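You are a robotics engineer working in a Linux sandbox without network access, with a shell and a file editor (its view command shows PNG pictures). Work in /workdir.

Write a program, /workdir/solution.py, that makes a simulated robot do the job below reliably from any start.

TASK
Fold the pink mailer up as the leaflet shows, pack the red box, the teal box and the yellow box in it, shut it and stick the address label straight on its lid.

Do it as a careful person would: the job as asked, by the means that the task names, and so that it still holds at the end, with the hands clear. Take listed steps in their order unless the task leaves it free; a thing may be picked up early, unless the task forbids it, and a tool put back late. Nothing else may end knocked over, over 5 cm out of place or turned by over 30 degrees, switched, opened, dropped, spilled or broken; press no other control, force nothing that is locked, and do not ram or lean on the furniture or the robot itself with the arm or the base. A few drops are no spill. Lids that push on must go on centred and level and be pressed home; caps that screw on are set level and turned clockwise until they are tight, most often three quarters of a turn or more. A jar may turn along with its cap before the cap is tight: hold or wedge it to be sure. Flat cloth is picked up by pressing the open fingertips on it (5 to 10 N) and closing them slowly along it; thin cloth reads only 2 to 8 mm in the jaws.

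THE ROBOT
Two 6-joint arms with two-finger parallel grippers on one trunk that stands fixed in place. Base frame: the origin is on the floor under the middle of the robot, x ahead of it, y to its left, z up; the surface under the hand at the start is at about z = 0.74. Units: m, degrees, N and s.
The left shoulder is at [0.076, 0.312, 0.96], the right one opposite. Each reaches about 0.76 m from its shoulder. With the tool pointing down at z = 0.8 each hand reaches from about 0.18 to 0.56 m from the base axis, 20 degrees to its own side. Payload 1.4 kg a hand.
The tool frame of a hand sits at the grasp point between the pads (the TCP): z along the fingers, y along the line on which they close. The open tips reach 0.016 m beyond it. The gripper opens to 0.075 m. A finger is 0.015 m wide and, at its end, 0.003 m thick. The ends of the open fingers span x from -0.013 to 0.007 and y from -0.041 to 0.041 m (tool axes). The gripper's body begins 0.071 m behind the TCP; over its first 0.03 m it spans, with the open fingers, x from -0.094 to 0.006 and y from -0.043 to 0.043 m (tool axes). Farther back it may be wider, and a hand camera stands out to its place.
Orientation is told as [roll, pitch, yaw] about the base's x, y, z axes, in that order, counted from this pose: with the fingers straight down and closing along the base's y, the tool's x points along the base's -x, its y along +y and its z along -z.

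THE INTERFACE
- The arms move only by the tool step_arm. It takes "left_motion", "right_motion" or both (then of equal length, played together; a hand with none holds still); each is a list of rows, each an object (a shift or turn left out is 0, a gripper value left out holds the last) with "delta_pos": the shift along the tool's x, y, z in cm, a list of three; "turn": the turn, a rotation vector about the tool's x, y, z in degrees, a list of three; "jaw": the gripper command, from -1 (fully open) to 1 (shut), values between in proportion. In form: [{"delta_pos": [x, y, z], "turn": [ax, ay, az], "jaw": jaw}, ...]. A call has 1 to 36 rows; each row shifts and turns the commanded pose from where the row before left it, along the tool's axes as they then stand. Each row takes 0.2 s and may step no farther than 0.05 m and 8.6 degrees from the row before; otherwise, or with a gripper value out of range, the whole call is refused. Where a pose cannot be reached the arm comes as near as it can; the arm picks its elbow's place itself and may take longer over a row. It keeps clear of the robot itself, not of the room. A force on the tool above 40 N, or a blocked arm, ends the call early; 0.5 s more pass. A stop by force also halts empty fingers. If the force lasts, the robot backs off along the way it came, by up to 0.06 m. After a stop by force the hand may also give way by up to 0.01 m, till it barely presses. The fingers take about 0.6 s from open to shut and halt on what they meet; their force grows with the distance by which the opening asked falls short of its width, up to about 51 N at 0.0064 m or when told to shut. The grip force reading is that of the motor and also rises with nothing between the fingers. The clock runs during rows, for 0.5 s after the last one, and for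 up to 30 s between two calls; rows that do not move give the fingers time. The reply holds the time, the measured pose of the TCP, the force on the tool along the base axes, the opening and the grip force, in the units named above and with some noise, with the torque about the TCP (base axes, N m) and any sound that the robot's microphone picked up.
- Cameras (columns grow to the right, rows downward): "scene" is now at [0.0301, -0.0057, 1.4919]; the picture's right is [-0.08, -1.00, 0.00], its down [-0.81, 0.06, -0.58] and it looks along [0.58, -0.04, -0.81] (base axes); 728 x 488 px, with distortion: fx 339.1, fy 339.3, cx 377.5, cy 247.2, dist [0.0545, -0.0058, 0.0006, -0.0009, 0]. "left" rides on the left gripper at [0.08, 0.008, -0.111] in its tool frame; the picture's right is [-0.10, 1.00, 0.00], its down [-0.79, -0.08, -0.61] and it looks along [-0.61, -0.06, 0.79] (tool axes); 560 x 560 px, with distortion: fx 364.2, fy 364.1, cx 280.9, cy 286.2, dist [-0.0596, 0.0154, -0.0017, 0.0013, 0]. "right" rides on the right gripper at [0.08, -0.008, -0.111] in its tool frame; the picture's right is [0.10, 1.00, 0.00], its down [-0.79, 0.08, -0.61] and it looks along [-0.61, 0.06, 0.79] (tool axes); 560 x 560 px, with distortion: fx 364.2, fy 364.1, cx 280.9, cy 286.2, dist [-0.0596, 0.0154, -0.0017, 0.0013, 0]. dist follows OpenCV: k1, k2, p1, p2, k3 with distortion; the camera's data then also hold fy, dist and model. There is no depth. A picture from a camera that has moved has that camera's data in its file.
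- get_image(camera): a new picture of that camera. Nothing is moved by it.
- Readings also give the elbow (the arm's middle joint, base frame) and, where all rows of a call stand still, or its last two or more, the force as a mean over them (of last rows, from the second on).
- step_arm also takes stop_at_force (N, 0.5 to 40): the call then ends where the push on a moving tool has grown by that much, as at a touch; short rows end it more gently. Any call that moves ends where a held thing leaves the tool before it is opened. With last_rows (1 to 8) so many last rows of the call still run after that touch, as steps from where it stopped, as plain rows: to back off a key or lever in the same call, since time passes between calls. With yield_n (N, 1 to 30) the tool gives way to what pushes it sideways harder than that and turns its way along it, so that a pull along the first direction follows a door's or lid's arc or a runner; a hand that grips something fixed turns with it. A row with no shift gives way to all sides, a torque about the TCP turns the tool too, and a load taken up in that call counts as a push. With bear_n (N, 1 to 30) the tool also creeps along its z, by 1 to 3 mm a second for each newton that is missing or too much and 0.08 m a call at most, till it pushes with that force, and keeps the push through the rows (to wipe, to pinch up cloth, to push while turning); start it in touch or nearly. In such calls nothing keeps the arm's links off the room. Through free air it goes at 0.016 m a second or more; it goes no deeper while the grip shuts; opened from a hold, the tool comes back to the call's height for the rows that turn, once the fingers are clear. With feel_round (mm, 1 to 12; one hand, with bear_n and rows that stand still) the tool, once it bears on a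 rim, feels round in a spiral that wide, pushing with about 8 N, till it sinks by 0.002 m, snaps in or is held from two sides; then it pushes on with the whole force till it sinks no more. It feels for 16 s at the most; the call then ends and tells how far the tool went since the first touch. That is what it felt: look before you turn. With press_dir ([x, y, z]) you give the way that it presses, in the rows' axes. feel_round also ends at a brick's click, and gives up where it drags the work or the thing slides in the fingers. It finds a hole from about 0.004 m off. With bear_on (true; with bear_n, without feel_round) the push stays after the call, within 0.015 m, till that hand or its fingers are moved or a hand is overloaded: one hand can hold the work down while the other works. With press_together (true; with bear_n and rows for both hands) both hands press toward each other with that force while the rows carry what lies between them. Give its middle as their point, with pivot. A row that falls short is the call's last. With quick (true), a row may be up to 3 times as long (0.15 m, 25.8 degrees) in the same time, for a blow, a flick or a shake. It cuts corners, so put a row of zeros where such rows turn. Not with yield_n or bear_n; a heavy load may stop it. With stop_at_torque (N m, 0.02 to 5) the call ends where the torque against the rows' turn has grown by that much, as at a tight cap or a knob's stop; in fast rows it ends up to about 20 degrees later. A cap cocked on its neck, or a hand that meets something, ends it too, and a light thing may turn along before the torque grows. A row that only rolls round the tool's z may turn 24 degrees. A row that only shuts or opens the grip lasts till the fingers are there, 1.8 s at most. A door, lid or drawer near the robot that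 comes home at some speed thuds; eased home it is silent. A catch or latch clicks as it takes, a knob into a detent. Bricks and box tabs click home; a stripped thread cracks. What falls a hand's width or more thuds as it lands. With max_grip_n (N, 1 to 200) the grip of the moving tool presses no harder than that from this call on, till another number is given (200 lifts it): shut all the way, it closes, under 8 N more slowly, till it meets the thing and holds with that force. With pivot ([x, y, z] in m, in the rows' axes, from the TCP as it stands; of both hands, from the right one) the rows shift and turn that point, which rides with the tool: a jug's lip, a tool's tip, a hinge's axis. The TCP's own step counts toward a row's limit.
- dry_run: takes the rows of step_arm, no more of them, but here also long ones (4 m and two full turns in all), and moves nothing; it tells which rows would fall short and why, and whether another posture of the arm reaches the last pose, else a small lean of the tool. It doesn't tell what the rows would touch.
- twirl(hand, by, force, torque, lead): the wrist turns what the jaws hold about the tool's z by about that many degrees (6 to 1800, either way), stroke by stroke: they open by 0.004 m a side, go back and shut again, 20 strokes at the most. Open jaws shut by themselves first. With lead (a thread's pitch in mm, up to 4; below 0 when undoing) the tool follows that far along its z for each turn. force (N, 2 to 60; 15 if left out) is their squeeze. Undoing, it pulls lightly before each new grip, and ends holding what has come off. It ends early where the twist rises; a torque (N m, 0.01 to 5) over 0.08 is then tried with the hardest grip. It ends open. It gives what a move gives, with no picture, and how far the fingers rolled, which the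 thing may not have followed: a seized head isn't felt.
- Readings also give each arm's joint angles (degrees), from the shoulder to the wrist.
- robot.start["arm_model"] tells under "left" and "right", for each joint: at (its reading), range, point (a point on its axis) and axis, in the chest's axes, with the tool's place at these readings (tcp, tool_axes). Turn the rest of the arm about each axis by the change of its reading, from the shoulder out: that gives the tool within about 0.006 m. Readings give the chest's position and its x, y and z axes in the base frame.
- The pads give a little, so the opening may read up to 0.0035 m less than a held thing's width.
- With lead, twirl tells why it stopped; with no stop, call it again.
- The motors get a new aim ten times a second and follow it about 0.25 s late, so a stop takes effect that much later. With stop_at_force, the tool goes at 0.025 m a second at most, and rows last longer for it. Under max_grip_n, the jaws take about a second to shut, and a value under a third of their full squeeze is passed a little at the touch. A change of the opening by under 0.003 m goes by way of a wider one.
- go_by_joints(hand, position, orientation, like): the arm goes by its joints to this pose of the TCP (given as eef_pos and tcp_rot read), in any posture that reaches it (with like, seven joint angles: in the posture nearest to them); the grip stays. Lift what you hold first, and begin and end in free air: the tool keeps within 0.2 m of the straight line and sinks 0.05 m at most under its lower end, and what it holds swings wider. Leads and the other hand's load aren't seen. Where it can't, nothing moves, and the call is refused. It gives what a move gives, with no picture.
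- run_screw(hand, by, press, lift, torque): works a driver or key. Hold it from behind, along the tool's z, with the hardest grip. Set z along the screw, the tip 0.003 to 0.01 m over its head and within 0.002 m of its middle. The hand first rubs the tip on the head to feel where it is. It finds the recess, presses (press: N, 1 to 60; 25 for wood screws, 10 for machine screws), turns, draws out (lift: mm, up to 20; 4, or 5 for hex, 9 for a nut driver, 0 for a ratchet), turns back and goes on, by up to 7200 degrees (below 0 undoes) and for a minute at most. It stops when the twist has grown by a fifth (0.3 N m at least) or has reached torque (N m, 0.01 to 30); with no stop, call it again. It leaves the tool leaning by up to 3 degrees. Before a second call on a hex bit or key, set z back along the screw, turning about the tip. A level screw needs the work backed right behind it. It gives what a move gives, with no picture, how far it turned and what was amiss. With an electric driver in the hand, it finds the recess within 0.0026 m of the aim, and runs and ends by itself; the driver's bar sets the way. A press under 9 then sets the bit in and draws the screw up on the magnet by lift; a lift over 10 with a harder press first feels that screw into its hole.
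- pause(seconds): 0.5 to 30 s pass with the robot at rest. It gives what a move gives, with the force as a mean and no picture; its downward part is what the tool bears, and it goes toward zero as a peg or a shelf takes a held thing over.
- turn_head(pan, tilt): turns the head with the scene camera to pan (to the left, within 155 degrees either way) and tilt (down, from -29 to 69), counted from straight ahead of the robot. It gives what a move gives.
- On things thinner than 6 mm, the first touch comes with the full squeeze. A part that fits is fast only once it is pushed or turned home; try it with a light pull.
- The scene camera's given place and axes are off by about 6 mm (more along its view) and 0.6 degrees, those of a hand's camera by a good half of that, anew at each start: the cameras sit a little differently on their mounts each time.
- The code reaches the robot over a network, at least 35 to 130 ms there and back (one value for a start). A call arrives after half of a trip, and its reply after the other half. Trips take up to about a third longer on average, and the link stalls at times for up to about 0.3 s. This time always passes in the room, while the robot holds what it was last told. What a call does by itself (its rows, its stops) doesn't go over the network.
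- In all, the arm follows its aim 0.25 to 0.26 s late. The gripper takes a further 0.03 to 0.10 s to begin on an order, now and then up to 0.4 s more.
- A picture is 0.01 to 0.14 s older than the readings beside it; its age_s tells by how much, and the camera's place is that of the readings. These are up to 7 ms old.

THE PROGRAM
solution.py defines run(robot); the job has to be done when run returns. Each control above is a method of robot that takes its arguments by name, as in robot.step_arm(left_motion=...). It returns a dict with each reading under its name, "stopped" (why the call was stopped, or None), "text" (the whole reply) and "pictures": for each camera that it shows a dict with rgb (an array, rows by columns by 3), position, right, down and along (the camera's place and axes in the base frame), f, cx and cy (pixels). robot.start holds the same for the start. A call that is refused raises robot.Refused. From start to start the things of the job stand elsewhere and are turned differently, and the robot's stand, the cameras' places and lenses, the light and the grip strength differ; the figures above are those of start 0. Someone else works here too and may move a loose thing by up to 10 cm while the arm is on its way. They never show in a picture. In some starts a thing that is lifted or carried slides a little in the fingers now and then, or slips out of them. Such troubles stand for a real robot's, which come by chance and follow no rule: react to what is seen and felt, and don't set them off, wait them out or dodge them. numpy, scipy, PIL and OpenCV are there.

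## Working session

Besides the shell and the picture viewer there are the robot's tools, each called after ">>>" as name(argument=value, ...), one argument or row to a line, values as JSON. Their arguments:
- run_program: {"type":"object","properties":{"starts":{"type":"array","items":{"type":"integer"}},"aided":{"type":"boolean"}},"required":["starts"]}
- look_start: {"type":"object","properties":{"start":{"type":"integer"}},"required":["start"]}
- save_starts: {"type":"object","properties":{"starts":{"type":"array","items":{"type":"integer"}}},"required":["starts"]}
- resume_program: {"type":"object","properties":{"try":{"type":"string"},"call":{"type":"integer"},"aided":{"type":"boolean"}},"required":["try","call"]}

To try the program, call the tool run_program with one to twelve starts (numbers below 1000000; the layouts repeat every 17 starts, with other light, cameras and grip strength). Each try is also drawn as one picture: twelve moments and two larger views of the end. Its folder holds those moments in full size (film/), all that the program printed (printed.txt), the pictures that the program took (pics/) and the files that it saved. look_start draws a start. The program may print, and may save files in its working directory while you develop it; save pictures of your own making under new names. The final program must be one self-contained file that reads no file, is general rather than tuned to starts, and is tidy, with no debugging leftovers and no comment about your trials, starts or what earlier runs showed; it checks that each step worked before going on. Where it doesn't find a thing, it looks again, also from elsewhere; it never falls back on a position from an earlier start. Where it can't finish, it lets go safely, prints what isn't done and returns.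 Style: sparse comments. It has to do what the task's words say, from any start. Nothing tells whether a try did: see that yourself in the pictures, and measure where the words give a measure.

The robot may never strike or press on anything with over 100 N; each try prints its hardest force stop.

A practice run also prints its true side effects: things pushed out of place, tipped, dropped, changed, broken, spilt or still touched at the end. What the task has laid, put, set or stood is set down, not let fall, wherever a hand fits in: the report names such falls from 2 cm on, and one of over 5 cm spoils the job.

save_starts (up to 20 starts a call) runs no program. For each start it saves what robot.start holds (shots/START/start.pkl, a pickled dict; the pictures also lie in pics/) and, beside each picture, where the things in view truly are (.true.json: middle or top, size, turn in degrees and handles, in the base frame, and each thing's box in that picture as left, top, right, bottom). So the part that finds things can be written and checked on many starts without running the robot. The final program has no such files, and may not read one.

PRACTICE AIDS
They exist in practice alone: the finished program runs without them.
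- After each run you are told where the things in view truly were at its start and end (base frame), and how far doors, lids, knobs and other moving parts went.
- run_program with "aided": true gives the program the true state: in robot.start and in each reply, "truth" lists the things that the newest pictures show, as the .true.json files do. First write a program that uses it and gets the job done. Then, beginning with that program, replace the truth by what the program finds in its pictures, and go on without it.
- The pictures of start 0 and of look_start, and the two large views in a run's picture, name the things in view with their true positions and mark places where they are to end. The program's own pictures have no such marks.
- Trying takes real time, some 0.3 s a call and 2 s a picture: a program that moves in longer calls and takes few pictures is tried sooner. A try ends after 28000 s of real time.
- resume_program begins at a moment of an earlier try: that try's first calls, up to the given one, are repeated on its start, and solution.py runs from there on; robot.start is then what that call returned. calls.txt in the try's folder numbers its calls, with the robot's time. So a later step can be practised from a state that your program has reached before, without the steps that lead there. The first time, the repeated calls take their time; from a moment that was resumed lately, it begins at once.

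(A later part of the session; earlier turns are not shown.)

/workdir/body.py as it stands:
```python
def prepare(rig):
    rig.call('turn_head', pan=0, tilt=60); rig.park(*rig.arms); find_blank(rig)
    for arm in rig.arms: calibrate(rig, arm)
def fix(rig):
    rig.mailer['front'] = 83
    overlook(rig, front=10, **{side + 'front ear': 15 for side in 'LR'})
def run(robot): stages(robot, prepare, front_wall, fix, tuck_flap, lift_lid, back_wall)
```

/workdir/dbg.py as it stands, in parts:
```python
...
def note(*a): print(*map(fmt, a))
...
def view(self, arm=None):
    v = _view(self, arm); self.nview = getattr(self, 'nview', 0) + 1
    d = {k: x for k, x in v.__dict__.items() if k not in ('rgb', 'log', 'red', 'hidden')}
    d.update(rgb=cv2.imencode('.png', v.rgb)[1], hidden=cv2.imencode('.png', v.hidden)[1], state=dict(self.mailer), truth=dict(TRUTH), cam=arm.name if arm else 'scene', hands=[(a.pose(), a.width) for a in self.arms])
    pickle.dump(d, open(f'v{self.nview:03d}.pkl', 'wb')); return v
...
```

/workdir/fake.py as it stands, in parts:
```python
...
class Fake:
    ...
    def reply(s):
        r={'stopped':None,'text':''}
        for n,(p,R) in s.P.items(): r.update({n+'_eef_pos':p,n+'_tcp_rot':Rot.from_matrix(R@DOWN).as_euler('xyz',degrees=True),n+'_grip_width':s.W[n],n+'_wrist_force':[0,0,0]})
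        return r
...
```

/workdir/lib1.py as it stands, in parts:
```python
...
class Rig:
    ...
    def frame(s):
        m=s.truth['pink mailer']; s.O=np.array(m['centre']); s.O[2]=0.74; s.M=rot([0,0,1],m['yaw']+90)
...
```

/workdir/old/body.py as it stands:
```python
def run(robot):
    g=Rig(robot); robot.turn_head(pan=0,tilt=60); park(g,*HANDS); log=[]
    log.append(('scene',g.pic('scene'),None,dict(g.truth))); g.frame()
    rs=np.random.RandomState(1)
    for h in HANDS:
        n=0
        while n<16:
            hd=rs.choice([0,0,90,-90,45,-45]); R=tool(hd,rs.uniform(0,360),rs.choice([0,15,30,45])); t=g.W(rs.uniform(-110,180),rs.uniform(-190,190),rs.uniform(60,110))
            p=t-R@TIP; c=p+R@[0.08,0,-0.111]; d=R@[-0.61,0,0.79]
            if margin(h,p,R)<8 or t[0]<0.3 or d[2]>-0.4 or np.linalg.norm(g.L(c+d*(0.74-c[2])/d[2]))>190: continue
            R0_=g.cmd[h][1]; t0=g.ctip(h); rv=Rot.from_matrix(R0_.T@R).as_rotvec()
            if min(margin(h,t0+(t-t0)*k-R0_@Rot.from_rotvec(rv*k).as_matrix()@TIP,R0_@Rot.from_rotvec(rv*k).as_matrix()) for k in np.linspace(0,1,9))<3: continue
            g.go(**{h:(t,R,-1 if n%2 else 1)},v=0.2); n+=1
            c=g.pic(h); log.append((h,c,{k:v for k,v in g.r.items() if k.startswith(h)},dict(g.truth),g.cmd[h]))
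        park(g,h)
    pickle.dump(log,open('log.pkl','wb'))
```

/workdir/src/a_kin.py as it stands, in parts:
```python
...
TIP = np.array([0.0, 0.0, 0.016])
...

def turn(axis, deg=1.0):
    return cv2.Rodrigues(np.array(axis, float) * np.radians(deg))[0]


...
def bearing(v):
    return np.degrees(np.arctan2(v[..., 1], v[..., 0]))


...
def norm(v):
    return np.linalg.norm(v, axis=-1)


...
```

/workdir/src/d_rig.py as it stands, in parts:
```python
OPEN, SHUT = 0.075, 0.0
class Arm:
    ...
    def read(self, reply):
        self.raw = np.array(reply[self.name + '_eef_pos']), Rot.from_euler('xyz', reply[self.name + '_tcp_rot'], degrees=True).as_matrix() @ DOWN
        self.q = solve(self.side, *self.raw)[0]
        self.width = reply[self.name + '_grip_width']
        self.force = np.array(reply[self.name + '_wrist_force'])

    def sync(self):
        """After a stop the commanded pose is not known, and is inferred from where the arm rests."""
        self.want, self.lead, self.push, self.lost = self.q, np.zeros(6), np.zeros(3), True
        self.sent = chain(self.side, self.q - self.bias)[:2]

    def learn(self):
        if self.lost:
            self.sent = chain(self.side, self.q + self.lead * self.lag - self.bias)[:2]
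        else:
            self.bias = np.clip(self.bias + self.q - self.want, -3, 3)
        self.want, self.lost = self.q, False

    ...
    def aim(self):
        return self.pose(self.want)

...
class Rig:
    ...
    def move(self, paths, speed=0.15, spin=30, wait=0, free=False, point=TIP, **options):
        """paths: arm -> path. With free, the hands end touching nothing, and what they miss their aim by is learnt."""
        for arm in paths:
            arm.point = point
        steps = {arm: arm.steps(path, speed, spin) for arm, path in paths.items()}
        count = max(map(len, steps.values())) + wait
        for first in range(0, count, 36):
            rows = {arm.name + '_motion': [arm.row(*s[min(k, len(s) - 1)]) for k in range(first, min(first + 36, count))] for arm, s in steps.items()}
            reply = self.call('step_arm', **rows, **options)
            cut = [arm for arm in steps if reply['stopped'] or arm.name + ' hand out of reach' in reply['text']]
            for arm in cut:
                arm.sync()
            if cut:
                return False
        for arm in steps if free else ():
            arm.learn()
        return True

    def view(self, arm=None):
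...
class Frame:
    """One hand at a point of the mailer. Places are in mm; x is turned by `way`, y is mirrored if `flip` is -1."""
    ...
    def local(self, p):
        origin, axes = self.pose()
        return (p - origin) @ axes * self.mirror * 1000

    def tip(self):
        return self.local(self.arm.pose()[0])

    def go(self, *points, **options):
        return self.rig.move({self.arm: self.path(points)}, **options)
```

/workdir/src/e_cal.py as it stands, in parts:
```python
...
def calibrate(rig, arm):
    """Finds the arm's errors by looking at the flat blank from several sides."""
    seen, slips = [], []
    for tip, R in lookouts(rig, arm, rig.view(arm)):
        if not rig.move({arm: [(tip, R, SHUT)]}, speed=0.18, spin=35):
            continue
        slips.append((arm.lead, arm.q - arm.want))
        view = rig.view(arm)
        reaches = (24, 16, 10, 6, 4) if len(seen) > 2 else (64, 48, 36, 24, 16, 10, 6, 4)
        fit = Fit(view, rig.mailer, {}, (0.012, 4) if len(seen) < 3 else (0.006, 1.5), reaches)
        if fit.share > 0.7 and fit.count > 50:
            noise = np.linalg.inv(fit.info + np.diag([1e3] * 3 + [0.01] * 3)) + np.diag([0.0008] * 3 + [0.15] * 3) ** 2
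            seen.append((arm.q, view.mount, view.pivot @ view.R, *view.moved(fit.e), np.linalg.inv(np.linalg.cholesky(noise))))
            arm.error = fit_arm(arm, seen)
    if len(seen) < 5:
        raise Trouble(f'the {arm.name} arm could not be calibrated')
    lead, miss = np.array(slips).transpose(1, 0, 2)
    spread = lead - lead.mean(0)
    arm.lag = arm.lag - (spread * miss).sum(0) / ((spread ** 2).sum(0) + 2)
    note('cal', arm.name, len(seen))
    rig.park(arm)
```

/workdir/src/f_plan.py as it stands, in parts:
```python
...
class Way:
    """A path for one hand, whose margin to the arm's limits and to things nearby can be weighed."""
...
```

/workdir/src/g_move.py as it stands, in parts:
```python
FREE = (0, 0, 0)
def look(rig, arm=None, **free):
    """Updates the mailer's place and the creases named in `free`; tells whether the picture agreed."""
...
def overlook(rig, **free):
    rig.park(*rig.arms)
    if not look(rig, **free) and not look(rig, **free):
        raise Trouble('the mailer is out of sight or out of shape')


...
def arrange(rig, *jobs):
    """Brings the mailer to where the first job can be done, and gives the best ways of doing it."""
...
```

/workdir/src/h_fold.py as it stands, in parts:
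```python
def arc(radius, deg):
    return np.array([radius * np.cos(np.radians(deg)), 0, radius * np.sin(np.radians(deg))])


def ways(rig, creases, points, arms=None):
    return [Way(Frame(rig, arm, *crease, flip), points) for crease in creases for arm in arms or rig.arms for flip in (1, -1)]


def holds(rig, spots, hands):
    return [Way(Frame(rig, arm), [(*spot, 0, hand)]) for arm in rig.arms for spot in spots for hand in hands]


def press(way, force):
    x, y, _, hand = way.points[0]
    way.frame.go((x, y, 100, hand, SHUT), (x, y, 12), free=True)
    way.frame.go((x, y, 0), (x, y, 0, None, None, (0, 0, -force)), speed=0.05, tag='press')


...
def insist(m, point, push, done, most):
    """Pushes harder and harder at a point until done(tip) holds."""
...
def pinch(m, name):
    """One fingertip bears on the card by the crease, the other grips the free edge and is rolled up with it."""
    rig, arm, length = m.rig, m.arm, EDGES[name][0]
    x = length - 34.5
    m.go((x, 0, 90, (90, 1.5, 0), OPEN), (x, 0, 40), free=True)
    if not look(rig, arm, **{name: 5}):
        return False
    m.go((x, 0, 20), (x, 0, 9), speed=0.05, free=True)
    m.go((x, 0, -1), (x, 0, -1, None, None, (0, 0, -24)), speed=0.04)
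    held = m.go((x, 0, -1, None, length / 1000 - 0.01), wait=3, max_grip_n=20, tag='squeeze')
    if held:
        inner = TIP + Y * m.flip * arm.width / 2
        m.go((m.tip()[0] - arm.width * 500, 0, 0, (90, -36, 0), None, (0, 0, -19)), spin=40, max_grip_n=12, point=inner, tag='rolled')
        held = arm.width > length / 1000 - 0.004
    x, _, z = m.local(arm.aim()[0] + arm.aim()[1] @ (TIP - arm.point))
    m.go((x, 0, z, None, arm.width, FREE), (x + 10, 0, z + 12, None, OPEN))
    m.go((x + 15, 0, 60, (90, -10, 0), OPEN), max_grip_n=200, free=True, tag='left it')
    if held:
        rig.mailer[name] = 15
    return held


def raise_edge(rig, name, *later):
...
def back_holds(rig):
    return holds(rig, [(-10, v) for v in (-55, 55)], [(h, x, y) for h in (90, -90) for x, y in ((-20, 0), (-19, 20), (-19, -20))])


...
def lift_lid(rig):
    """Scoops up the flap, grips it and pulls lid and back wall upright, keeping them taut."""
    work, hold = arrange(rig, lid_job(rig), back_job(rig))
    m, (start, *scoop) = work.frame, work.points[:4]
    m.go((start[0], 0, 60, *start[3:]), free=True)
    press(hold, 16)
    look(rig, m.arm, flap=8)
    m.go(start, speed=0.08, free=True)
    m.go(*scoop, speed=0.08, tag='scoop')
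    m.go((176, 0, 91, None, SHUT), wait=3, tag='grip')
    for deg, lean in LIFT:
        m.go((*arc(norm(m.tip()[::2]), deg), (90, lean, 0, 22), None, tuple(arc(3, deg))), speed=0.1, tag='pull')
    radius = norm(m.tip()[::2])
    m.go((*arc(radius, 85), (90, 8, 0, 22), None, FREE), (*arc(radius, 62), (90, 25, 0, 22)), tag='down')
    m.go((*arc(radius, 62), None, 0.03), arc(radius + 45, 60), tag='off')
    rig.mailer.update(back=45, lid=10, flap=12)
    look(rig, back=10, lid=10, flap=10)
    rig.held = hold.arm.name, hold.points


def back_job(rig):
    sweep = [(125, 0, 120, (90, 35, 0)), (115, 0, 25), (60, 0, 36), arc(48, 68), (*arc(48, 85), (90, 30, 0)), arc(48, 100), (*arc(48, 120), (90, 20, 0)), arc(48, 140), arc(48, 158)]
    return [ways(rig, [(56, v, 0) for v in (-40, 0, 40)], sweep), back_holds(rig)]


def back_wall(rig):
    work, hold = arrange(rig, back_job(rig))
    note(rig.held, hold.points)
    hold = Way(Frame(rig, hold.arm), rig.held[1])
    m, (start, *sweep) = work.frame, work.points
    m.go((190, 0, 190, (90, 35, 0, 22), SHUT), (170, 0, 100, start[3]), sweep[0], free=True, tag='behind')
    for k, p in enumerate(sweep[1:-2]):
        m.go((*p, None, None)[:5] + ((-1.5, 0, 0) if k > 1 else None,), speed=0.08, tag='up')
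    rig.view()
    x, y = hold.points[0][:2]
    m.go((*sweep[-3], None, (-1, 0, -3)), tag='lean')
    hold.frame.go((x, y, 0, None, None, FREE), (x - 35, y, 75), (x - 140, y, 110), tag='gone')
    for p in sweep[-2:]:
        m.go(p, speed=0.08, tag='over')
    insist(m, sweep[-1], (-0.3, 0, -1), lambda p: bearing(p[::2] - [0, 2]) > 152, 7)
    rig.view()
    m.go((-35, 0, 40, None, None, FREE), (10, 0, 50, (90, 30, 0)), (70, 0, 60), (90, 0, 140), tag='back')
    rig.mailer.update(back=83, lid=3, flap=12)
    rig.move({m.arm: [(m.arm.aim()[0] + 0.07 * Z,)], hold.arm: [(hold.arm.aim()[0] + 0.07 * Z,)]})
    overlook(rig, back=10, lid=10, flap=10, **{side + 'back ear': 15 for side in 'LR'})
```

>>> resume_program(
  try="050_start11",
  call=99,
  aided=true,
)

```text
start 11: the program ran to its end; ended at 216 s after 43 calls; force stops 1, the hardest at 40 N; side effects: none; picture: runs/052_start11/film.png
truly, at the start (base frame, m): pink mailer middle [0.423, 0.003, 0.741], turned -123.0 degrees; red box middle [0.363, 0.278, 0.759], turned 95.0 degrees; pink mailer inside top [0.426, 0.001, 0.742], turned -123.0 degrees; teal box middle [0.447, 0.285, 0.76], turned 95.0 degrees; yellow box middle [0.532, 0.292, 0.759], turned 95.0 degrees; address label middle [0.436, -0.399, 0.815], turned -88.0 degrees; pink mailer right front ear middle [0.289, -0.045, 0.741], turned to -0.0 degrees (shut 90.0, open 0.0); pink mailer right wall top middle [0.337, -0.127, 0.741], turned to 0.0 degrees (shut 90.0, open 0.0); pink mailer right outer wall middle [0.356, -0.099, 0.741], turned to -0.0 degrees (shut 90.0, open 0.0); pink mailer right inner wall middle [0.319, -0.154, 0.741], turned to 0.0 degrees (shut 90.0, open 0.0); pink mailer front wall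 middle [0.351, 0.051, 0.741], turned to 0.0 degrees (shut 90.0, open 0.0); pink mailer right back ear middle [0.432, -0.139, 0.741], turned to 0.0 degrees (shut 90.0, open 0.0); pink mailer back wall middle [0.496, -0.045, 0.741], turned to -0.0 degrees (shut 90.0, open 0.0); pink mailer left front ear middle [0.414, 0.144, 0.741], turned to -0.0 degrees (shut 90.0, open 0.0); pink mailer right lid wing middle [0.51, -0.181, 0.741], turned to 0.0 degrees (shut 90.0, open 0.0); pink mailer left outer wall middle [0.49, 0.105, 0.741], turned to -0.0 degrees (shut 90.0, open 0.0)
truly, at the end (base frame, m): pink mailer middle [0.38, 0.194, 0.758], turned -166.0 degrees; red box middle [0.363, 0.278, 0.759], turned 95.0 degrees; pink mailer inside top [0.381, 0.19, 0.758], turned -166.0 degrees; teal box middle [0.447, 0.285, 0.76], turned 95.0 degrees; yellow box middle [0.532, 0.292, 0.759], turned 95.0 degrees; address label middle [0.436, -0.399, 0.815], turned -88.0 degrees; pink mailer right front ear middle [0.258, 0.223, 0.806], turned to -22.8 degrees (shut 90.0, open 0.0); pink mailer front wall middle [0.368, 0.241, 0.806], turned to 80.6 degrees (shut 90.0, open 0.0); pink mailer right outer wall middle [0.262, 0.164, 0.759], turned to 0.4 degrees (shut 90.0, open 0.0); pink mailer right wall top middle [0.23, 0.156, 0.759], turned to -0.0 degrees (shut 90.0, open 0.0); pink mailer left front ear middle [0.474, 0.277, 0.806], turned to -21.7 degrees (shut 90.0, open 0.0); pink mailer right inner wall middle [0.198, 0.148, 0.759], turned to -0.0 degrees (shut 90.0, open 0.0); purple gift board middle [0.447, 0.285, 0.745], turned 95.0 degrees; pink mailer right back ear middle [0.29, 0.089, 0.753], turned to 1.1 degrees (shut 90.0, open 0.0); pink mailer right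 lid wing middle [0.311, 0.034, 0.814], turned to 0.6 degrees (shut 90.0, open 0.0); label feeder middle [0.479, -0.398, 0.777], turned -88.0 degrees
truly, parts that move: pink mailer right front ear turns from 90 (shut) to 0 (open) degrees: -0 at the start, -22.8 to -0 on the way, -22.8 at the end; pink mailer right wall top turns from 90 (shut) to 0 (open) degrees: 0 at the start, 0 to 0 on the way, -0 at the end; pink mailer right outer wall turns from 90 (shut) to 0 (open) degrees: -0 at the start, -0 to 0.6 on the way, 0.4 at the end; pink mailer right inner wall turns from 90 (shut) to 0 (open) degrees: 0 at the start, 0 to 0 on the way, -0 at the end; pink mailer front wall turns from 90 (shut) to 0 (open) degrees: 0 at the start, 0 to 90.6 on the way, 80.6 at the end; pink mailer right back ear turns from 90 (shut) to 0 (open) degrees: 0 at the start, 0 to 1.1 on the way, 1.1 at the end; pink mailer back wall turns from 90 (shut) to 0 (open) degrees: -0 at the start, -0.1 to 99.8 on the way, 40.9 at the end; pink mailer left front ear turns from 90 (shut) to 0 (open) degrees: -0 at the start, -22.8 to -0 on the way, -21.7 at the end
r c [138 -40 185] d [3.1 3.9 0.2] e [1 -1 -0] w 1.1 F [-1 -2 -4] | M415,59,-81 BW59 FW84 LID8 RFE-23 TF9
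pull     r c [74 -40 203] d [5.7 3.3 0.1] e [1 -1 -1] w 1.1 F [2 -2 -5] | M414,58,-81 BW79 FW83 LID6 RFE-23
pull     r c [7 -40 198] d [6.8 4.7 2.1] e [1 -1 -0] w 1.1 F [5 -2 -5] | M414,58,-81 BW100 FW83 LID6 RFE-23 TF-10
down     r c [152 -40 181] d [-1.6 3.1 1.5] e [1 -0 -1] w 1.1 F [-1 1 0] | M415,58,-81 BW60 FW83 LID4 RFE-23
off      r c [181 -40 217] d [-3.6 -0.4 2.3] e [0 0 0] w 30.1 F [-0 -0 -0] | M415,58,-81 BW39 FW83 LFE-23 LID2 RFE-23
   look 35 [2 -3.4 -0.1] F88 B39 LID1 F5 LFE-23 RFE1 171 0.85
== lift_lid: call 124 t 193.5 view 35 M415,58,-81 BW39 FW83 LFE-23 LID2 RFE-23
   ways (np.int64(6), np.int64(2)) 21.52
('left', [(-10, -55, 0, (90, -20, 0))]) [(-10, -55, 0, (90, -19, -20))]
   >> ['stopped in row 11 (left hand): the force on the tool passed its limit at 40 N (the readings are from after the stop); the commanded pose is now the measured one']
behind   r c [200 -2 68] d [0 0 0] e [0 0 0] w 0 F [0 0 1] | M414,60,-81 BW38 FW81 LID2 RFE-23 TF2
up       r c [116 0 36] d [10.3 10.4 9.1] e [2 0 -1] w 0 F [5 -0 3] | M399,132,-77/19 BW35 FW81 LID14 RFE-23 TF35
up       r c [74 0 44] d [18.5 13.3 11.3] e [2 -0 -2] w 0 F [9 1 7] | M396,129,-75/35 BW35 FW81 LID49 RFE-23 TF29
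up       r c [60 0 48] d [2.4 9.2 25.4] e [1 3 -1] w 0 F [6 2 8] | M396,129,-74/35 BW35 FW81 LID69 RFE-23 TF12
up       r c [48 0 47] d [-11.2 8.3 29.9] e [2 3 0] w 0 F [1 -0 2] | M396,130,-74/34 BW36 FW81 LID86 RFE-23 TF-10
up       r c [32 0 42] d [-2.2 4.8 5.6] e [1 1 0] w 0 F [3 -3 0] | M394,136,-74/18 BW36 FW81 LID74
lean     r c [32 0 42] d [-0.6 2.8 -3] e [1 -0 0] w 0 F [1 1 1] | M394,136,-74/20 BW36 FW81 LID77
gone     l c [-150 -55 110] d [13.5 16 29.5] e [3 -9 0] w 0 F [-0 2 -0] | M394,136,-74/20 BW36 FW81 LFE-22 LID77 RFE-23
over     r c [19 0 31] d [-1.2 -3.2 -10.3] e [-0 -1 1] w 0 F [0 -2 1] | M380,194,-76/18 BW40 FW81 LID44 RFE-23
over     r c [11 0 18] d [-1.9 -1.5 -7.9] e [0 -0 0] w 0 F [2 -3 1] | M380,194,-76/18 BW42 FW81 LID43 RFE-23
insist   r c [11 0 18] d [-2.3 0.9 -6.5] e [0 -0 0] w 0 F [2 -4 1] | M380,194,-76/18 BW42 FW81 LID43 RFE-23
back     r c [146 0 140] d [-1.5 1.6 -0.4] e [0 -0 0] w 0 F [-0 0 -1] | M380,194,-76/18 BW41 FW81 LFE-22 LID38 RFE-23
   look 38 [-74.3 108.1 63.4] F87 B85 LID2 F9 LFE-23 RFE1 LBE-10 RBE3 52 0.16
   look 39 [-74.1 105.3 63.2] F87 B86 LID2 F7 LFE-23 RFE1 LBE-6 RBE8 60 0.19
TROUBLE the mailer is out of sight or out of shape
```

```bash
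cd /workdir && head -16 runs/052*/printed.txt | cut -c1-200; sed -n 120,130p runs/052*/calls.txt
```

```text
resumed after tuck_flap
goal [410 60 -80] 8.4 14.73 12
carry left [-58 -45 0] 1 (0, 0, 100, (90, 0, 0), 0.05) 25
   look 32 [-3.2 -2.5 -0.3] F89 F15 LFE-22 RFE-0 154 0.89
led      l c [-96 -52 34] d [-0.1 1.5 -0.9] e [-0 -0 -0] w 1.3 F [2 1 -1] | M415,60,-81/1 FW90 LFE-23 RFE-23
   look 33 [3.6 1.3 -0.2] F89 F15 LFE-23 RFE0 315 0.85
   ways (np.int64(2), np.int64(0)) 14.01
press    l c [-10 -55 0] d [-4.8 0.2 -0.7] e [-0 1 -0] w 0 F [-1 0 19] | M415,60,-81 FW84 RFE-23 TF15
   look 34 [-1.1 1.1 -0.1] F87 F16 LFE-23 RFE0 121 0.91
scoop    r c [222 -40 97] d [2 3.2 2] e [1 -1 0] w 36 F [1 2 -0] | M415,60,-81 BW14 FW84 LID12 RFE-23 TF27
grip     r c [232 -40 91] d [-2.3 3.2 2.5] e [1 0 -0] w 1.1 F [-2 1 0] | M415,60,-81 BW13 FW84 LID14 RFE-23 TF38
pull     r c [227 -40 99] d [0.9 3.3 1.6] e [1 -0 -1] w 1.1 F [-1 0 -2] | M415,60,-81 BW16 FW84 LID13 RFE-23 TF36
pull     r c [189 -40 148] d [2.4 4.4 2.6] e [1 -1 -1] w 1.1 F [-1 -2 -4] | M415,60,-80 BW38 FW84 LID11 RFE-23 TF20
pull     r c [138 -40 185] d [3.1 3.9 0.2] e [1 -1 -0] w 1.1 F [-1 -2 -4] | M415,59,-81 BW59 FW84 LID8 RFE-23 TF9
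pull     r c [74 -40 203] d [5.7 3.3 0.1] e [1 -1 -1] w 1.1 F [2 -2 -5] | M414,58,-81 BW79 FW83 LID6 RFE-23
pull     r c [7 -40 198] d [6.8 4.7 2.1] e [1 -1 -0] w 1.1 F [5 -2 -5] | M414,58,-81 BW100 FW83 LID6 RFE-23 TF-10
120 190.2 s step_arm
121 192.1 s step_arm
122 193.5 s step_arm
123 193.6 s get_image
124 196.4 s step_arm
125 198.2 s step_arm
126 199.4 s step_arm
127 200.3 s step_arm
128 201.1 s step_arm
129 202.1 s step_arm
130 202.3 s get_image
```

```bash
cd /workdir && python3 - <<'E'
p='src/d_rig.py'; s=open(p).read()
s=s.replace('''            cut = [arm for arm in steps if reply['stopped'] or arm.name + ' hand out of reach' in reply['text']]
            for arm in cut:
                arm.sync()
            if cut:
                return False
''','''            text = reply['text']
            cut = [arm for arm in self.arms if arm in steps and reply['stopped'] or f'({arm.name} hand)' in text and reply['stopped']
                   or f'{arm.name} hand out of reach' in text]
            for arm in cut:
                arm.sync()
            if cut:
                raise Stop(reply['stopped'] or 'a pose was out of reach')
''').replace('''            arm.learn()
        return True
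''','''            arm.learn()
''')
open(p,'w').write(s)
p='src/a_kin.py'; s=open(p).read()
s=s.replace('''def turn(axis''','''class Stop(Trouble):
    pass


def turn(axis''',1)
open(p,'w').write(s)
p='src/e_cal.py'; s=open(p).read()
s=s.replace('''        if not rig.move({arm: [(tip, R, SHUT)]}, speed=0.18, spin=35):
            continue
''','''        try:
            rig.move({arm: [(tip, R, SHUT)]}, speed=0.18, spin=35)
        except Stop:
            continue
''')
open(p,'w').write(s)
p='src/h_fold.py'; s=open(p).read()
a=s.index("    held = m.go((x, 0, -1, None, length"); b=s.index("    x, _, z = m.local(arm.aim()")
s=s[:a]+'''    m.go((x, 0, -1, None, length / 1000 - 0.01), wait=3, max_grip_n=20, tag='squeeze')
    inner = TIP + Y * m.flip * arm.width / 2
    m.go((m.tip()[0] - arm.width * 500, 0, 0, (90, -36, 0), None, (0, 0, -19)), spin=40, max_grip_n=12, point=inner, tag='rolled')
    held = arm.width > length / 1000 - 0.004
'''+s[b:]
s=s.replace("press(hold, 16)","press(hold, 11)").replace("tuple(arc(3, deg))","tuple(arc(2, deg))").replace("[(-10, v) for v in (-55, 55)], [(h, x, y) for h in (90, -90) for x, y in ((-20","[(-5, v) for v in (-55, 55)], [(h, x, y) for h in (90, -90) for x, y in ((-20")
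s=s.replace("(*arc(radius, 62), (90, 25, 0, 22))","(*arc(radius, 68), (90, 20, 0, 22))").replace("m.go((*arc(radius, 62), None, 0.03), arc(radius + 45, 60)","m.go((*arc(radius, 68), None, 0.03), arc(radius + 40, 62)")
s=s.replace('''    work, hold = arrange(rig, back_job(rig))
    note(rig.held, hold.points)
    hold = Way(Frame(rig, hold.arm), rig.held[1])
''','''    hold = Way(Frame(rig, getattr(rig, rig.held[0])), rig.held[1])
    work, hold = arrange(rig, [back_job(rig)[0], [hold]])
''')
open(p,'w').write(s)
E
./mk 050
```

```text
050_start11 {'prepare': 45, 'fix': 82, 'tuck_flap': 99}
02:51:15
```

>>> resume_program(
  try="050_start11",
  call=99,
  aided=true,
)

```text
start 11: the program ran to its end; ended at 234 s after 50 calls; force stops 0; side effects: none; picture: runs/053_start11/film.png
truly, at the start (base frame, m): pink mailer middle [0.423, 0.003, 0.741], turned -123.0 degrees; red box middle [0.363, 0.278, 0.759], turned 95.0 degrees; pink mailer inside top [0.426, 0.001, 0.742], turned -123.0 degrees; teal box middle [0.447, 0.285, 0.76], turned 95.0 degrees; yellow box middle [0.532, 0.292, 0.759], turned 95.0 degrees; address label middle [0.436, -0.399, 0.815], turned -88.0 degrees; pink mailer right front ear middle [0.289, -0.045, 0.741], turned to -0.0 degrees (shut 90.0, open 0.0); pink mailer right wall top middle [0.337, -0.127, 0.741], turned to 0.0 degrees (shut 90.0, open 0.0); pink mailer right outer wall middle [0.356, -0.099, 0.741], turned to -0.0 degrees (shut 90.0, open 0.0); pink mailer right inner wall middle [0.319, -0.154, 0.741], turned to 0.0 degrees (shut 90.0, open 0.0); pink mailer front wall middle [0.351, 0.051, 0.741], turned to 0.0 degrees (shut 90.0, open 0.0); pink mailer right back ear middle [0.432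, -0.139, 0.741], turned to 0.0 degrees (shut 90.0, open 0.0); pink mailer back wall middle [0.496, -0.045, 0.741], turned to -0.0 degrees (shut 90.0, open 0.0); pink mailer left front ear middle [0.414, 0.144, 0.741], turned to -0.0 degrees (shut 90.0, open 0.0); pink mailer right lid wing middle [0.51, -0.181, 0.741], turned to 0.0 degrees (shut 90.0, open 0.0); pink mailer left outer wall middle [0.49, 0.105, 0.741], turned to -0.0 degrees (shut 90.0, open 0.0)
truly, at the end (base frame, m): pink mailer middle [0.445, 0.009, 0.741], turned -136.0 degrees; red box middle [0.363, 0.278, 0.759], turned 95.0 degrees; pink mailer inside top [0.448, 0.007, 0.742], turned -136.0 degrees; teal box middle [0.447, 0.285, 0.76], turned 95.0 degrees; yellow box middle [0.532, 0.292, 0.759], turned 95.0 degrees; address label middle [0.436, -0.399, 0.815], turned -88.0 degrees; purple gift board middle [0.447, 0.285, 0.745], turned 95.0 degrees; label feeder middle [0.479, -0.398, 0.777], turned -88.0 degrees; pink mailer left front ear middle [0.48, 0.134, 0.77], turned to -22.7 degrees (shut 90.0, open 0.0); pink mailer front wall middle [0.406, 0.051, 0.772], turned to 88.6 degrees (shut 90.0, open 0.0); pink mailer right front ear middle [0.319, -0.019, 0.77], turned to -22.7 degrees (shut 90.0, open 0.0); pink mailer right inner wall middle [0.309, -0.12, 0.741], turned to -0.0 degrees (shut 90.0, open 0.0); pink mailer right lid wing middle [0.473, -0.173, 0.81], turned to 0.4 degrees (shut 90.0, open 0.0)
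truly, parts that move: pink mailer right front ear turns from 90 (shut) to 0 (open) degrees: -0 at the start, -22.8 to -0 on the way, -22.7 at the end; pink mailer right wall top turns from 90 (shut) to 0 (open) degrees: 0 at the start, 0 to 0 on the way, -0 at the end; pink mailer right outer wall turns from 90 (shut) to 0 (open) degrees: -0 at the start, -0 to 0.5 on the way, 0 at the end; pink mailer right inner wall turns from 90 (shut) to 0 (open) degrees: 0 at the start, 0 to 0 on the way, -0 at the end; pink mailer front wall turns from 90 (shut) to 0 (open) degrees: 0 at the start, 0 to 91.2 on the way, 88.6 at the end; pink mailer right back ear turns from 90 (shut) to 0 (open) degrees: 0 at the start, 0 to 0.4 on the way, 0.4 at the end; pink mailer back wall turns from 90 (shut) to 0 (open) degrees: -0 at the start, -0 to 99.6 on the way, 35.5 at the end; pink mailer left front ear turns from 90 (shut) to 0 (open) degrees: -0 at the start, -22.8 to -0 on the way, -22.7 at the end
7] d [2.9 3.4 1] e [1 -1 -0] w 1.1 F [-0 -1 -2] | M413,60,-80 BW36 FW88 LID12 RFE-23 TF20
pull     r c [138 -40 184] d [4.5 2.5 0.1] e [1 -1 -1] w 1.1 F [-0 -2 -2] | M413,60,-81 BW57 FW88 LID10 RFE-23 TF10
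pull     r c [74 -40 202] d [5.6 2.9 0.9] e [1 -1 -1] w 1.1 F [2 -1 -1] | M413,59,-81 BW78 FW88 LID8 RFE-23
pull     r c [6 -40 199] d [5.7 4.5 1.9] e [1 -1 -1] w 1.1 F [1 1 -2] | M413,59,-81 BW100 FW88 LID7 RFE-23 TF-12
down     r c [133 -40 190] d [-1.2 3.5 1.1] e [1 -0 -0] w 1.1 F [0 3 1] | M413,59,-81 BW66 FW88 LID4 RFE-23
off      r c [171 -40 216] d [-2.5 -0.1 1.4] e [0 0 -0] w 30.1 F [-0 -0 -0] | M413,59,-81 BW39 FW88 RFE-23
   look 35 [1.9 -3.2 -0.1] F90 B39 LID2 F4 LFE-22 RFE1 167 0.84
== lift_lid: call 124 t 192.5 view 35 M413,59,-81 BW39 FW88 RFE-23
goal [410 60 -90] 6.26 15.54 12
carry left [-58 -45 0] 1 (0, 0, 100, (90, 0, 0), 0.05) 25
   look 36 [-8.7 3.6 1.8] F87 B39 LID2 F4 LFE-24 RFE-3 150 0.77
led      l c [-61 -27 34] d [-0.1 -0.7 -1.2] e [-0 0 -0] w 1.3 F [-1 -3 1] | M409,60,-90/1 BW36 FW89 LFE-23 RFE-23
   look 37 [-0.4 0.3 -0.2] F88 B37 LID0 F3 LFE-24 RFE-1 242 0.8
   ways (np.int64(10), np.int64(0)) 15.54
behind   r c [169 43 27] d [0 0 0] e [0 0 0] w 0 F [0 0 1] | M392,113,-86/37 BW37 RFE-23
up       r c [116 40 36] d [0.3 3 1.2] e [1 0 0] w 0 F [0 -1 -0] | M392,113,-86/37 BW37 FW88
up       r c [74 40 44] d [1.7 0.8 -0.6] e [-0 -0 -0] w 0 F [1 -3 0] | M392,113,-86/37 BW37 FW88
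up       r c [60 40 48] d [-7.7 1.5 4.8] e [1 2 1] w 0 F [1 -3 -0] | M392,113,-86/37 BW37 FW88 LFE-23
up       r c [48 40 47] d [-7.4 2.4 4.1] e [0 1 0] w 0 F [1 -2 1] | M392,113,-86/37 BW37 FW88 LFE-23
up       r c [32 40 42] d [-7.7 1.8 3] e [1 1 0] w 0 F [3 -4 0] | M392,113,-86/37 BW37 FW88 LFE-23
lean     r c [32 40 42] d [1.1 -2.1 -11] e [-1 -1 -0] w 0 F [1 -1 0] | M392,113,-86/37 BW37 FW88 LFE-23
gone     l c [-145 -55 110] d [2.7 -2 11] e [-1 -1 -0] w 40.1 F [0 2 -0] | M445,9,-46 BW36 FW89 LFE-23 RFE-23
over     r c [19 40 31] d [3 -3.8 -10] e [-0 -1 0] w 0 F [1 -2 1] | M445,9,-46 BW36 FW89 LFE-23 RFE-23
over     r c [11 40 18] d [1.5 0.3 -8.4] e [0 -1 0] w 0 F [0 1 1] | M445,9,-46 BW36 FW89 LFE-23 RFE-23
insist   r c [11 40 18] d [1.6 0.5 -8] e [0 -1 0] w 0 F [1 -1 0] | M445,9,-46 BW36 FW89 LFE-23 RFE-23
back     r c [146 40 140] d [1.4 2.4 0.2] e [0 -0 0] w 0 F [-0 2 -1] | M445,9,-46 BW36 FW89 LFE-23
   look 40 [34.8 -50.4 44.2] F88 B74 LID5 F15 LFE-23 RFE-1 LBE-10 RBE-6 228 0.68
== back_wall: call 150 t 233.9 view 40 M445,9,-46 FW89 LFE-23 RFE-23
```

```bash
cd /workdir && python3 - <<'E'
p='src/h_fold.py'; s=open(p).read()
a=s.index("LIFT = ")
s=s[:a]+'''SCOOP = [(224, 0, 10, (90, 25, 0), 0.036), (193, 0, 11), (185, 0, 50), (166, 0, 97, (90, 25, 0, 22))]
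LIFT = [(deg, (90, lean, 0, 22)) for deg, lean in ((30, 25), (48, 22), (66, 15), (85, 5), (104, -4))]
BEHIND = [(170, 0, 100, (90, 35, 0)), (125, 0, 22), (60, 0, 32), arc(48, 68)]
OVER = [(*arc(48, 85), (90, 30, 0)), arc(48, 100), (*arc(48, 120), (90, 20, 0)), arc(48, 140), arc(48, 158)]


def back_job(rig):
    return [ways(rig, [(56, v, 0) for v in (-40, 0, 40)], SCOOP + [(*arc(208, deg), hand) for deg, hand in LIFT] + BEHIND + OVER),
            holds(rig, [(-5, v) for v in (-55, 55)], [(h, x, y) for h in (90, -90) for x, y in ((-20, 0), (-19, 20), (-19, -20))])]


def tuck_flap(rig):
    raise_edge(rig, 'flap', back_job(rig))


def back_wall(rig):
    """Scoops up the flap, pulls lid and back wall upright by it, then pushes the wall over from behind."""
    work, hold = arrange(rig, back_job(rig))
    m, (start, *scoop) = work.frame, SCOOP
    m.go((start[0], 0, 60, *start[3:]), free=True)
    press(hold, 11)
    look(rig, m.arm, flap=8)
    m.go(start, speed=0.08, free=True)
    m.go(*scoop, speed=0.08, tag='scoop')
    m.go((176, 0, 91, None, SHUT), wait=3, tag='grip')
    for deg, hand in LIFT:
        m.go((*arc(norm(m.tip()[::2]), deg), hand, None, tuple(arc(2, deg))), speed=0.1)
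    radius = norm(m.tip()[::2])
    m.go((*arc(radius, 85), (90, 8, 0, 22), None, FREE), (*arc(radius, 68), (90, 20, 0, 22)))
    m.go((*arc(radius, 68), None, 0.03), arc(radius + 40, 60), arc(radius + 45, 42), tag='off')
    rig.mailer.update(back=40, lid=2, flap=4)
    look(rig, back=10, lid=10, flap=10)
    m.go((*BEHIND[0], SHUT), BEHIND[1], free=True, tag='behind')
    for p in BEHIND[2:]:
        m.go(p, speed=0.08, tag='up')
    for p in OVER[:3]:
        m.go((*p, None, None)[:5] + ((-1.5, 0, 0),), speed=0.08, tag='up')
    rig.view()
    x, y = hold.points[0][:2]
    m.go((*OVER[2], None, (-1, 0, -3)), tag='lean')
    hold.frame.go((x, y, 0, None, None, FREE), (x - 35, y, 75), (x - 140, y, 110), tag='gone')
    for p in OVER[-2:]:
        m.go(p, speed=0.08, tag='over')
    insist(m, OVER[-1], (-0.3, 0, -1), lambda p: bearing(p[::2] - [0, 2]) > 152, 7)
    rig.view()
    m.go((-35, 0, 40, None, None, FREE), (10, 0, 50, (90, 30, 0)), (70, 0, 60), (90, 0, 140), tag='back')
    rig.mailer.update(back=83, lid=3, flap=4)
    rig.move({m.arm: [(m.arm.aim()[0] + 0.07 * Z,)], hold.arm: [(hold.arm.aim()[0] + 0.07 * Z,)]})
    overlook(rig, back=10, lid=10, flap=10, **{side + 'back ear': 15 for side in 'LR'})
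'''
open(p,'w').write(s)
E
sed -i 's/lift_lid, //' body.py; ./mk 050
```

```text
050_start11 {'prepare': 45, 'fix': 82, 'tuck_flap': 99}
02:54:46
```

>>> resume_program(
  try="050_start11",
  call=99,
  aided=true,
)

```text
start 11: the program ran to its end; ended at 199 s after 27 calls; force stops 0; side effects: gift mailer is still touched; gift mailer lid is still touched; picture: runs/054_start11/film.png
truly, at the start (base frame, m): pink mailer middle [0.423, 0.003, 0.741], turned -123.0 degrees; red box middle [0.363, 0.278, 0.759], turned 95.0 degrees; pink mailer inside top [0.426, 0.001, 0.742], turned -123.0 degrees; teal box middle [0.447, 0.285, 0.76], turned 95.0 degrees; yellow box middle [0.532, 0.292, 0.759], turned 95.0 degrees; address label middle [0.436, -0.399, 0.815], turned -88.0 degrees; pink mailer right front ear middle [0.289, -0.045, 0.741], turned to -0.0 degrees (shut 90.0, open 0.0); pink mailer right wall top middle [0.337, -0.127, 0.741], turned to 0.0 degrees (shut 90.0, open 0.0); pink mailer right outer wall middle [0.356, -0.099, 0.741], turned to -0.0 degrees (shut 90.0, open 0.0); pink mailer right inner wall middle [0.319, -0.154, 0.741], turned to 0.0 degrees (shut 90.0, open 0.0); pink mailer front wall middle [0.351, 0.051, 0.741], turned to 0.0 degrees (shut 90.0, open 0.0); pink mailer right back ear middle [0.432, -0.139, 0.741], turned to 0.0 degrees (shut 90.0, open 0.0); pink mailer back wall middle [0.496, -0.045, 0.741], turned to -0.0 degrees (shut 90.0, open 0.0); pink mailer left front ear middle [0.414, 0.144, 0.741], turned to -0.0 degrees (shut 90.0, open 0.0); pink mailer right lid wing middle [0.51, -0.181, 0.741], turned to 0.0 degrees (shut 90.0, open 0.0); pink mailer left outer wall middle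 [0.49, 0.105, 0.741], turned to -0.0 degrees (shut 90.0, open 0.0)
truly, at the end (base frame, m): pink mailer middle [0.417, 0.07, 0.741], turned -171.0 degrees; red box middle [0.363, 0.278, 0.759], turned 95.0 degrees; pink mailer inside top [0.418, 0.066, 0.742], turned -171.0 degrees; teal box middle [0.447, 0.285, 0.76], turned 95.0 degrees; yellow box middle [0.532, 0.292, 0.759], turned 95.0 degrees; pink mailer right lid wing middle [0.339, -0.118, 0.745], turned to 0.7 degrees (shut 90.0, open 0.0); pink mailer left outer wall middle [0.538, 0.089, 0.742], turned to 0.3 degrees (shut 90.0, open 0.0); pink mailer front wall middle [0.408, 0.127, 0.773], turned to 86.0 degrees (shut 90.0, open 0.0); pink mailer lid middle [0.444, -0.101, 0.744], turned to -0.9 degrees (shut 90.0, open 0.0); pink mailer right back ear middle [0.318, -0.032, 0.742], turned to 0.5 degrees (shut 90.0, open 0.0); pink mailer left front ear middle [0.517, 0.154, 0.771], turned to -22.7 degrees (shut 90.0, open 0.0); pink mailer back wall middle [0.43, -0.016, 0.742], turned to 2.6 degrees (shut 90.0, open 0.0); pink mailer left wall top middle [0.57, 0.094, 0.742], turned to -0.0 degrees (shut 90.0, open 0.0); pink mailer tuck flap middle [0.453, -0.161, 0.773], turned to 76.3 degrees (shut 90.0, open 0.0); pink mailer left back ear middle [0.542, 0.003, 0.742], turned to 0.3 degrees (shut 90.0, open 0.0); pink mailer left inner wall middle [0.603, 0.099, 0.742], turned to -0.0 degrees (shut 90.0, open 0.0)
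truly, parts that move: pink mailer right front ear turns from 90 (shut) to 0 (open) degrees: -0 at the start, -22.8 to -0 on the way, -22.8 at the end; pink mailer right wall top turns from 90 (shut) to 0 (open) degrees: 0 at the start, 0 to 0 on the way, 0 at the end; pink mailer right outer wall turns from 90 (shut) to 0 (open) degrees: -0 at the start, -0 to 0.7 on the way, 0.5 at the end; pink mailer right inner wall turns from 90 (shut) to 0 (open) degrees: 0 at the start, 0 to 0 on the way, -0 at the end; pink mailer front wall turns from 90 (shut) to 0 (open) degrees: 0 at the start, 0 to 90.1 on the way, 86 at the end; pink mailer right back ear turns from 90 (shut) to 0 (open) degrees: 0 at the start, 0 to 0.6 on the way, 0.5 at the end; pink mailer back wall turns from 90 (shut) to 0 (open) degrees: -0 at the start, -0 to 99.6 on the way, 2.6 at the end; pink mailer left front ear turns from 90 (shut) to 0 (open) degrees: -0 at the start, -22.8 to -0 on the way, -22.7 at the end
resumed after tuck_flap
goal [410 60 -80] 8.4 14.73 12
carry left [-58 -45 0] 1 (0, 0, 100, (90, 0, 0), 0.05) 25
   look 32 [-3.2 -2.5 -0.4] F88 F15 LFE-22 RFE0 127 0.77
led      l c [-96 -52 34] d [-0.4 1.2 -1.5] e [-0 -0 -0] w 1.3 F [1 2 -1] | M413,60,-81 FW90 LFE-23 RFE-23
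   look 33 [2.2 0.9 -0.5] F89 F15 LFE-23 RFE1 295 0.83
   ways (np.int64(2), np.int64(6)) 14.03
press    l c [-5 55 0] d [-3.7 0.3 -0.2] e [0 1 0] w 0 F [-1 -0 15] | M413,60,-81 FW88 LFE-23 TF15
   look 34 [-0.9 1 -0] F89 F16 LFE-23 RFE1 108 0.94
scoop    r c [222 -40 97] d [2.9 4.3 1.7] e [1 -1 -0] w 36.2 F [1 1 0] | M413,60,-81 BW14 FW88 LFE-23 LID12 TF26
grip     r c [232 -40 91] d [-1.2 4.5 2.4] e [1 0 -0] w 1.1 F [-2 1 0] | M413,59,-81 BW13 FW88 LFE-23 LID13 TF38
off      r c [242 -40 168] d [-1 2.2 -0.2] e [0 -0 -0] w 30.1 F [-1 0 0] | M413,58,-81 BW39 FW87 LFE-23 TF2
   look 35 [0.7 -2.6 -0.3] F88 B39 LID1 F3 LFE-23 RFE1 208 0.83
behind   r c [228 -36 43] d [0 0 0] e [0 0 0] w 1.1 F [16 -6 19] | M418,73,-82 FW86 LFE-23 TF65
   >> ['stopped in row 8 (right hand): the held thing left the tool; the commanded pose is now the measured one']
TROUBLE stopped in row 8 (right hand): the held thing left the tool; the commanded pose is now the measured one
```

```bash
cd /workdir && python3 - <<'E'
p='src/h_fold.py'; s=open(p).read()
s=s.replace("BEHIND = [(170, 0, 100, (90, 35, 0)), (125, 0, 22), (60, 0, 32), arc(48, 68)]","BEHIND = [(190, 0, 175, (90, 25, 0, 22), SHUT), (208, 0, 130), (190, 0, 70, (90, 30, 0)), (130, 0, 22, (90, 35, 0)), (60, 0, 32), arc(48, 68)]")
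s=s.replace("arc(radius + 40, 60), arc(radius + 45, 42), tag='off')","arc(radius + 50, 62), tag='off')")
s=s.replace("m.go((*BEHIND[0], SHUT), BEHIND[1], free=True, tag='behind')\n    for p in BEHIND[2:]:","m.go(*BEHIND[:4], tag='behind')\n    for p in BEHIND[4:]:")
open(p,'w').write(s)
E
./mk 050
```

```text
050_start11 {'prepare': 45, 'fix': 82, 'tuck_flap': 99}
02:56:45
```

>>> resume_program(
  try="050_start11",
  call=99,
  aided=true,
)

```text
start 11: the program ran to its end; ended at 216 s after 43 calls; force stops 0; side effects: none; picture: runs/055_start11/film.png
truly, at the start (base frame, m): pink mailer middle [0.423, 0.003, 0.741], turned -123.0 degrees; red box middle [0.363, 0.278, 0.759], turned 95.0 degrees; pink mailer inside top [0.426, 0.001, 0.742], turned -123.0 degrees; teal box middle [0.447, 0.285, 0.76], turned 95.0 degrees; yellow box middle [0.532, 0.292, 0.759], turned 95.0 degrees; address label middle [0.436, -0.399, 0.815], turned -88.0 degrees; pink mailer right front ear middle [0.289, -0.045, 0.741], turned to -0.0 degrees (shut 90.0, open 0.0); pink mailer right wall top middle [0.337, -0.127, 0.741], turned to 0.0 degrees (shut 90.0, open 0.0); pink mailer right outer wall middle [0.356, -0.099, 0.741], turned to -0.0 degrees (shut 90.0, open 0.0); pink mailer right inner wall middle [0.319, -0.154, 0.741], turned to 0.0 degrees (shut 90.0, open 0.0); pink mailer front wall middle [0.351, 0.051, 0.741], turned to 0.0 degrees (shut 90.0, open 0.0); pink mailer right back ear middle [0.432, -0.139, 0.741], turned to 0.0 degrees (shut 90.0, open 0.0); pink mailer back wall middle [0.496, -0.045, 0.741], turned to -0.0 degrees (shut 90.0, open 0.0); pink mailer left front ear middle [0.414, 0.144, 0.741], turned to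 -0.0 degrees (shut 90.0, open 0.0); pink mailer right lid wing middle [0.51, -0.181, 0.741], turned to 0.0 degrees (shut 90.0, open 0.0); pink mailer left outer wall middle [0.49, 0.105, 0.741], turned to -0.0 degrees (shut 90.0, open 0.0)
truly, at the end (base frame, m): pink mailer middle [0.4, 0.127, 0.741], turned -169.0 degrees; red box middle [0.363, 0.278, 0.759], turned 95.0 degrees; pink mailer inside top [0.4, 0.123, 0.742], turned -169.0 degrees; teal box middle [0.447, 0.285, 0.76], turned 95.0 degrees; yellow box middle [0.532, 0.292, 0.759], turned 95.0 degrees; address label middle [0.436, -0.399, 0.815], turned -88.0 degrees; pink mailer right front ear middle [0.278, 0.172, 0.77], turned to -22.8 degrees (shut 90.0, open 0.0); pink mailer front wall middle [0.389, 0.184, 0.772], turned to 86.9 degrees (shut 90.0, open 0.0); purple gift board middle [0.447, 0.285, 0.745], turned 95.0 degrees; pink mailer right outer wall middle [0.28, 0.104, 0.741], turned to 0.0 degrees (shut 90.0, open 0.0); pink mailer right wall top middle [0.247, 0.098, 0.741], turned to -0.0 degrees (shut 90.0, open 0.0); pink mailer right inner wall middle [0.215, 0.092, 0.741], turned to -0.0 degrees (shut 90.0, open 0.0); pink mailer left front ear middle [0.497, 0.213, 0.77], turned to -19.6 degrees (shut 90.0, open 0.0); label feeder middle [0.479, -0.398, 0.777], turned -88.0 degrees; pink mailer right back ear middle [0.302, 0.035, 0.765], turned to 0.2 degrees (shut 90.0, open 0.0); pink mailer right lid wing middle [0.318, -0.012, 0.839], turned to 0.3 degrees (shut 90.0, open 0.0)
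truly, parts that move: pink mailer right front ear turns from 90 (shut) to 0 (open) degrees: -0 at the start, -22.8 to -0 on the way, -22.8 at the end; pink mailer right wall top turns from 90 (shut) to 0 (open) degrees: 0 at the start, 0 to 0 on the way, -0 at the end; pink mailer right outer wall turns from 90 (shut) to 0 (open) degrees: -0 at the start, -0 to 0.3 on the way, 0 at the end; pink mailer right inner wall turns from 90 (shut) to 0 (open) degrees: 0 at the start, 0 to 0 on the way, -0 at the end; pink mailer front wall turns from 90 (shut) to 0 (open) degrees: 0 at the start, 0 to 90.1 on the way, 86.9 at the end; pink mailer right back ear turns from 90 (shut) to 0 (open) degrees: 0 at the start, 0 to 0.2 on the way, 0.2 at the end; pink mailer back wall turns from 90 (shut) to 0 (open) degrees: -0 at the start, -0 to 119.8 on the way, 80.8 at the end; pink mailer left front ear turns from 90 (shut) to 0 (open) degrees: -0 at the start, -22.8 to -0 on the way, -19.6 at the end
resumed after tuck_flap
goal [410 60 -80] 8.4 14.73 12
carry left [-58 -45 0] 1 (0, 0, 100, (90, 0, 0), 0.05) 25
   look 32 [-2.4 -2.5 -0.4] F88 F15 LFE-22 RFE-0 138 0.83
led      l c [-96 -53 34] d [-1.1 1.4 -1.4] e [-0 0 -0] w 1.3 F [1 0 -1] | M412,61,-81 FW90 LFE-23 RFE-23
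   look 33 [1.3 2 -0.4] F89 F15 LFE-23 RFE1 294 0.82
   ways (np.int64(2), np.int64(6)) 13.95
press    l c [-5 55 0] d [-4.1 0.3 -0.3] e [0 1 -0] w 0 F [-2 -1 17] | M412,61,-81 FW88 LFE-23 TF15
   look 34 [-0.8 1 -0.1] F89 F16 LFE-23 RFE1 102 0.82
scoop    r c [222 -40 97] d [2.8 3.2 1.4] e [1 -1 -1] w 36 F [1 2 -0] | M412,61,-81 BW14 FW88 LFE-23 LID12 TF27
grip     r c [232 -40 91] d [-1.2 2.6 2.3] e [1 0 -1] w 1.1 F [-0 -0 0] | M412,61,-81 BW13 FW88 LFE-23 LID13 TF38
off      r c [176 -40 226] d [-1 1.5 1.2] e [1 0 -1] w 30.1 F [-1 0 -1] | M412,60,-81 BW39 FW88 LFE-23 RFE-23
   look 35 [0.9 -2.3 -0.3] F88 B39 LID1 F3 LFE-23 RFE1 193 0.83
behind   r c [186 -40 22] d [10.8 15.5 15.2] e [3 1 -2] w 0 F [1 0 1] | M413,59,-79 BW36 FW87 LFE-23 LID3 TF10
up       r c [116 -40 32] d [0.5 -0.1 1.4] e [0 -0 -0] w 0 F [1 1 -1] | M413,59,-79 BW58 FW87 LFE-23 LID2
up       r c [74 -40 44] d [0.5 1.1 0.2] e [0 -0 -0] w 0 F [0 -0 -1] | M413,59,-79 BW74 FW87 LFE-23 LID3
up       r c [60 -40 48] d [-0.8 0.2 -0.2] e [0 0 -0] w 0 F [2 -1 -0] | M413,59,-79 BW89 FW87 LFE-23 LID2
up       r c [48 -40 47] d [-0.9 3.2 2.6] e [1 0 -0] w 0 F [3 -2 1] | M413,59,-79 BW103 FW87 LFE-23 LID2
up       r c [32 -40 42] d [0.4 3.3 4] e [1 0 -0] w 0 F [2 -1 0] | M413,59,-79 BW119 FW87 LFE-23 LLW-4
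lean     r c [32 -40 42] d [1.6 3.1 1.8] e [1 -0 -0] w 0 F [1 -0 1] | M413,59,-79 BW120 FW87 LFE-23 LLW-5
gone     l c [-145 55 110] d [-1.5 -0.8 -3.6] e [-0 0 -0] w 0 F [1 2 -0] | M400,126,-79 BW75 FW87 LFE-21 LID2 TF5
over     r c [19 -40 31] d [0.5 -0.1 -5.7] e [0 -1 -0] w 0 F [1 -1 1] | M400,127,-79 BW79 FW87 LFE-20 LID4
over     r c [11 -40 18] d [1.4 -2.4 -6.2] e [-0 -1 -0] w 0 F [0 -1 -0] | M400,127,-79 BW81 FW87 LFE-20 LID4
insist   r c [11 -40 18] d [0.5 -1 -4.9] e [0 -1 -0] w 0 F [0 -0 0] | M400,127,-79 BW81 FW87 LFE-20 LID4
back     r c [146 -40 140] d [-1 0.1 1.9] e [0 -0 -0] w 0 F [0 -1 -2] | M400,127,-79 FW87 LFE-20 LID2 TF5
   look 38 [-97.7 62.5 57.7] F88 B80 LID-2 F-1 LFE-23 RFE1 LBE0 RBE2 52 0.16
   look 39 [-94.3 62.6 58.7] F88 B79 LID-2 F0 LFE-23 RFE1 LBE0 RBE4 53 0.16
TROUBLE the mailer is out of sight or out of shape
```

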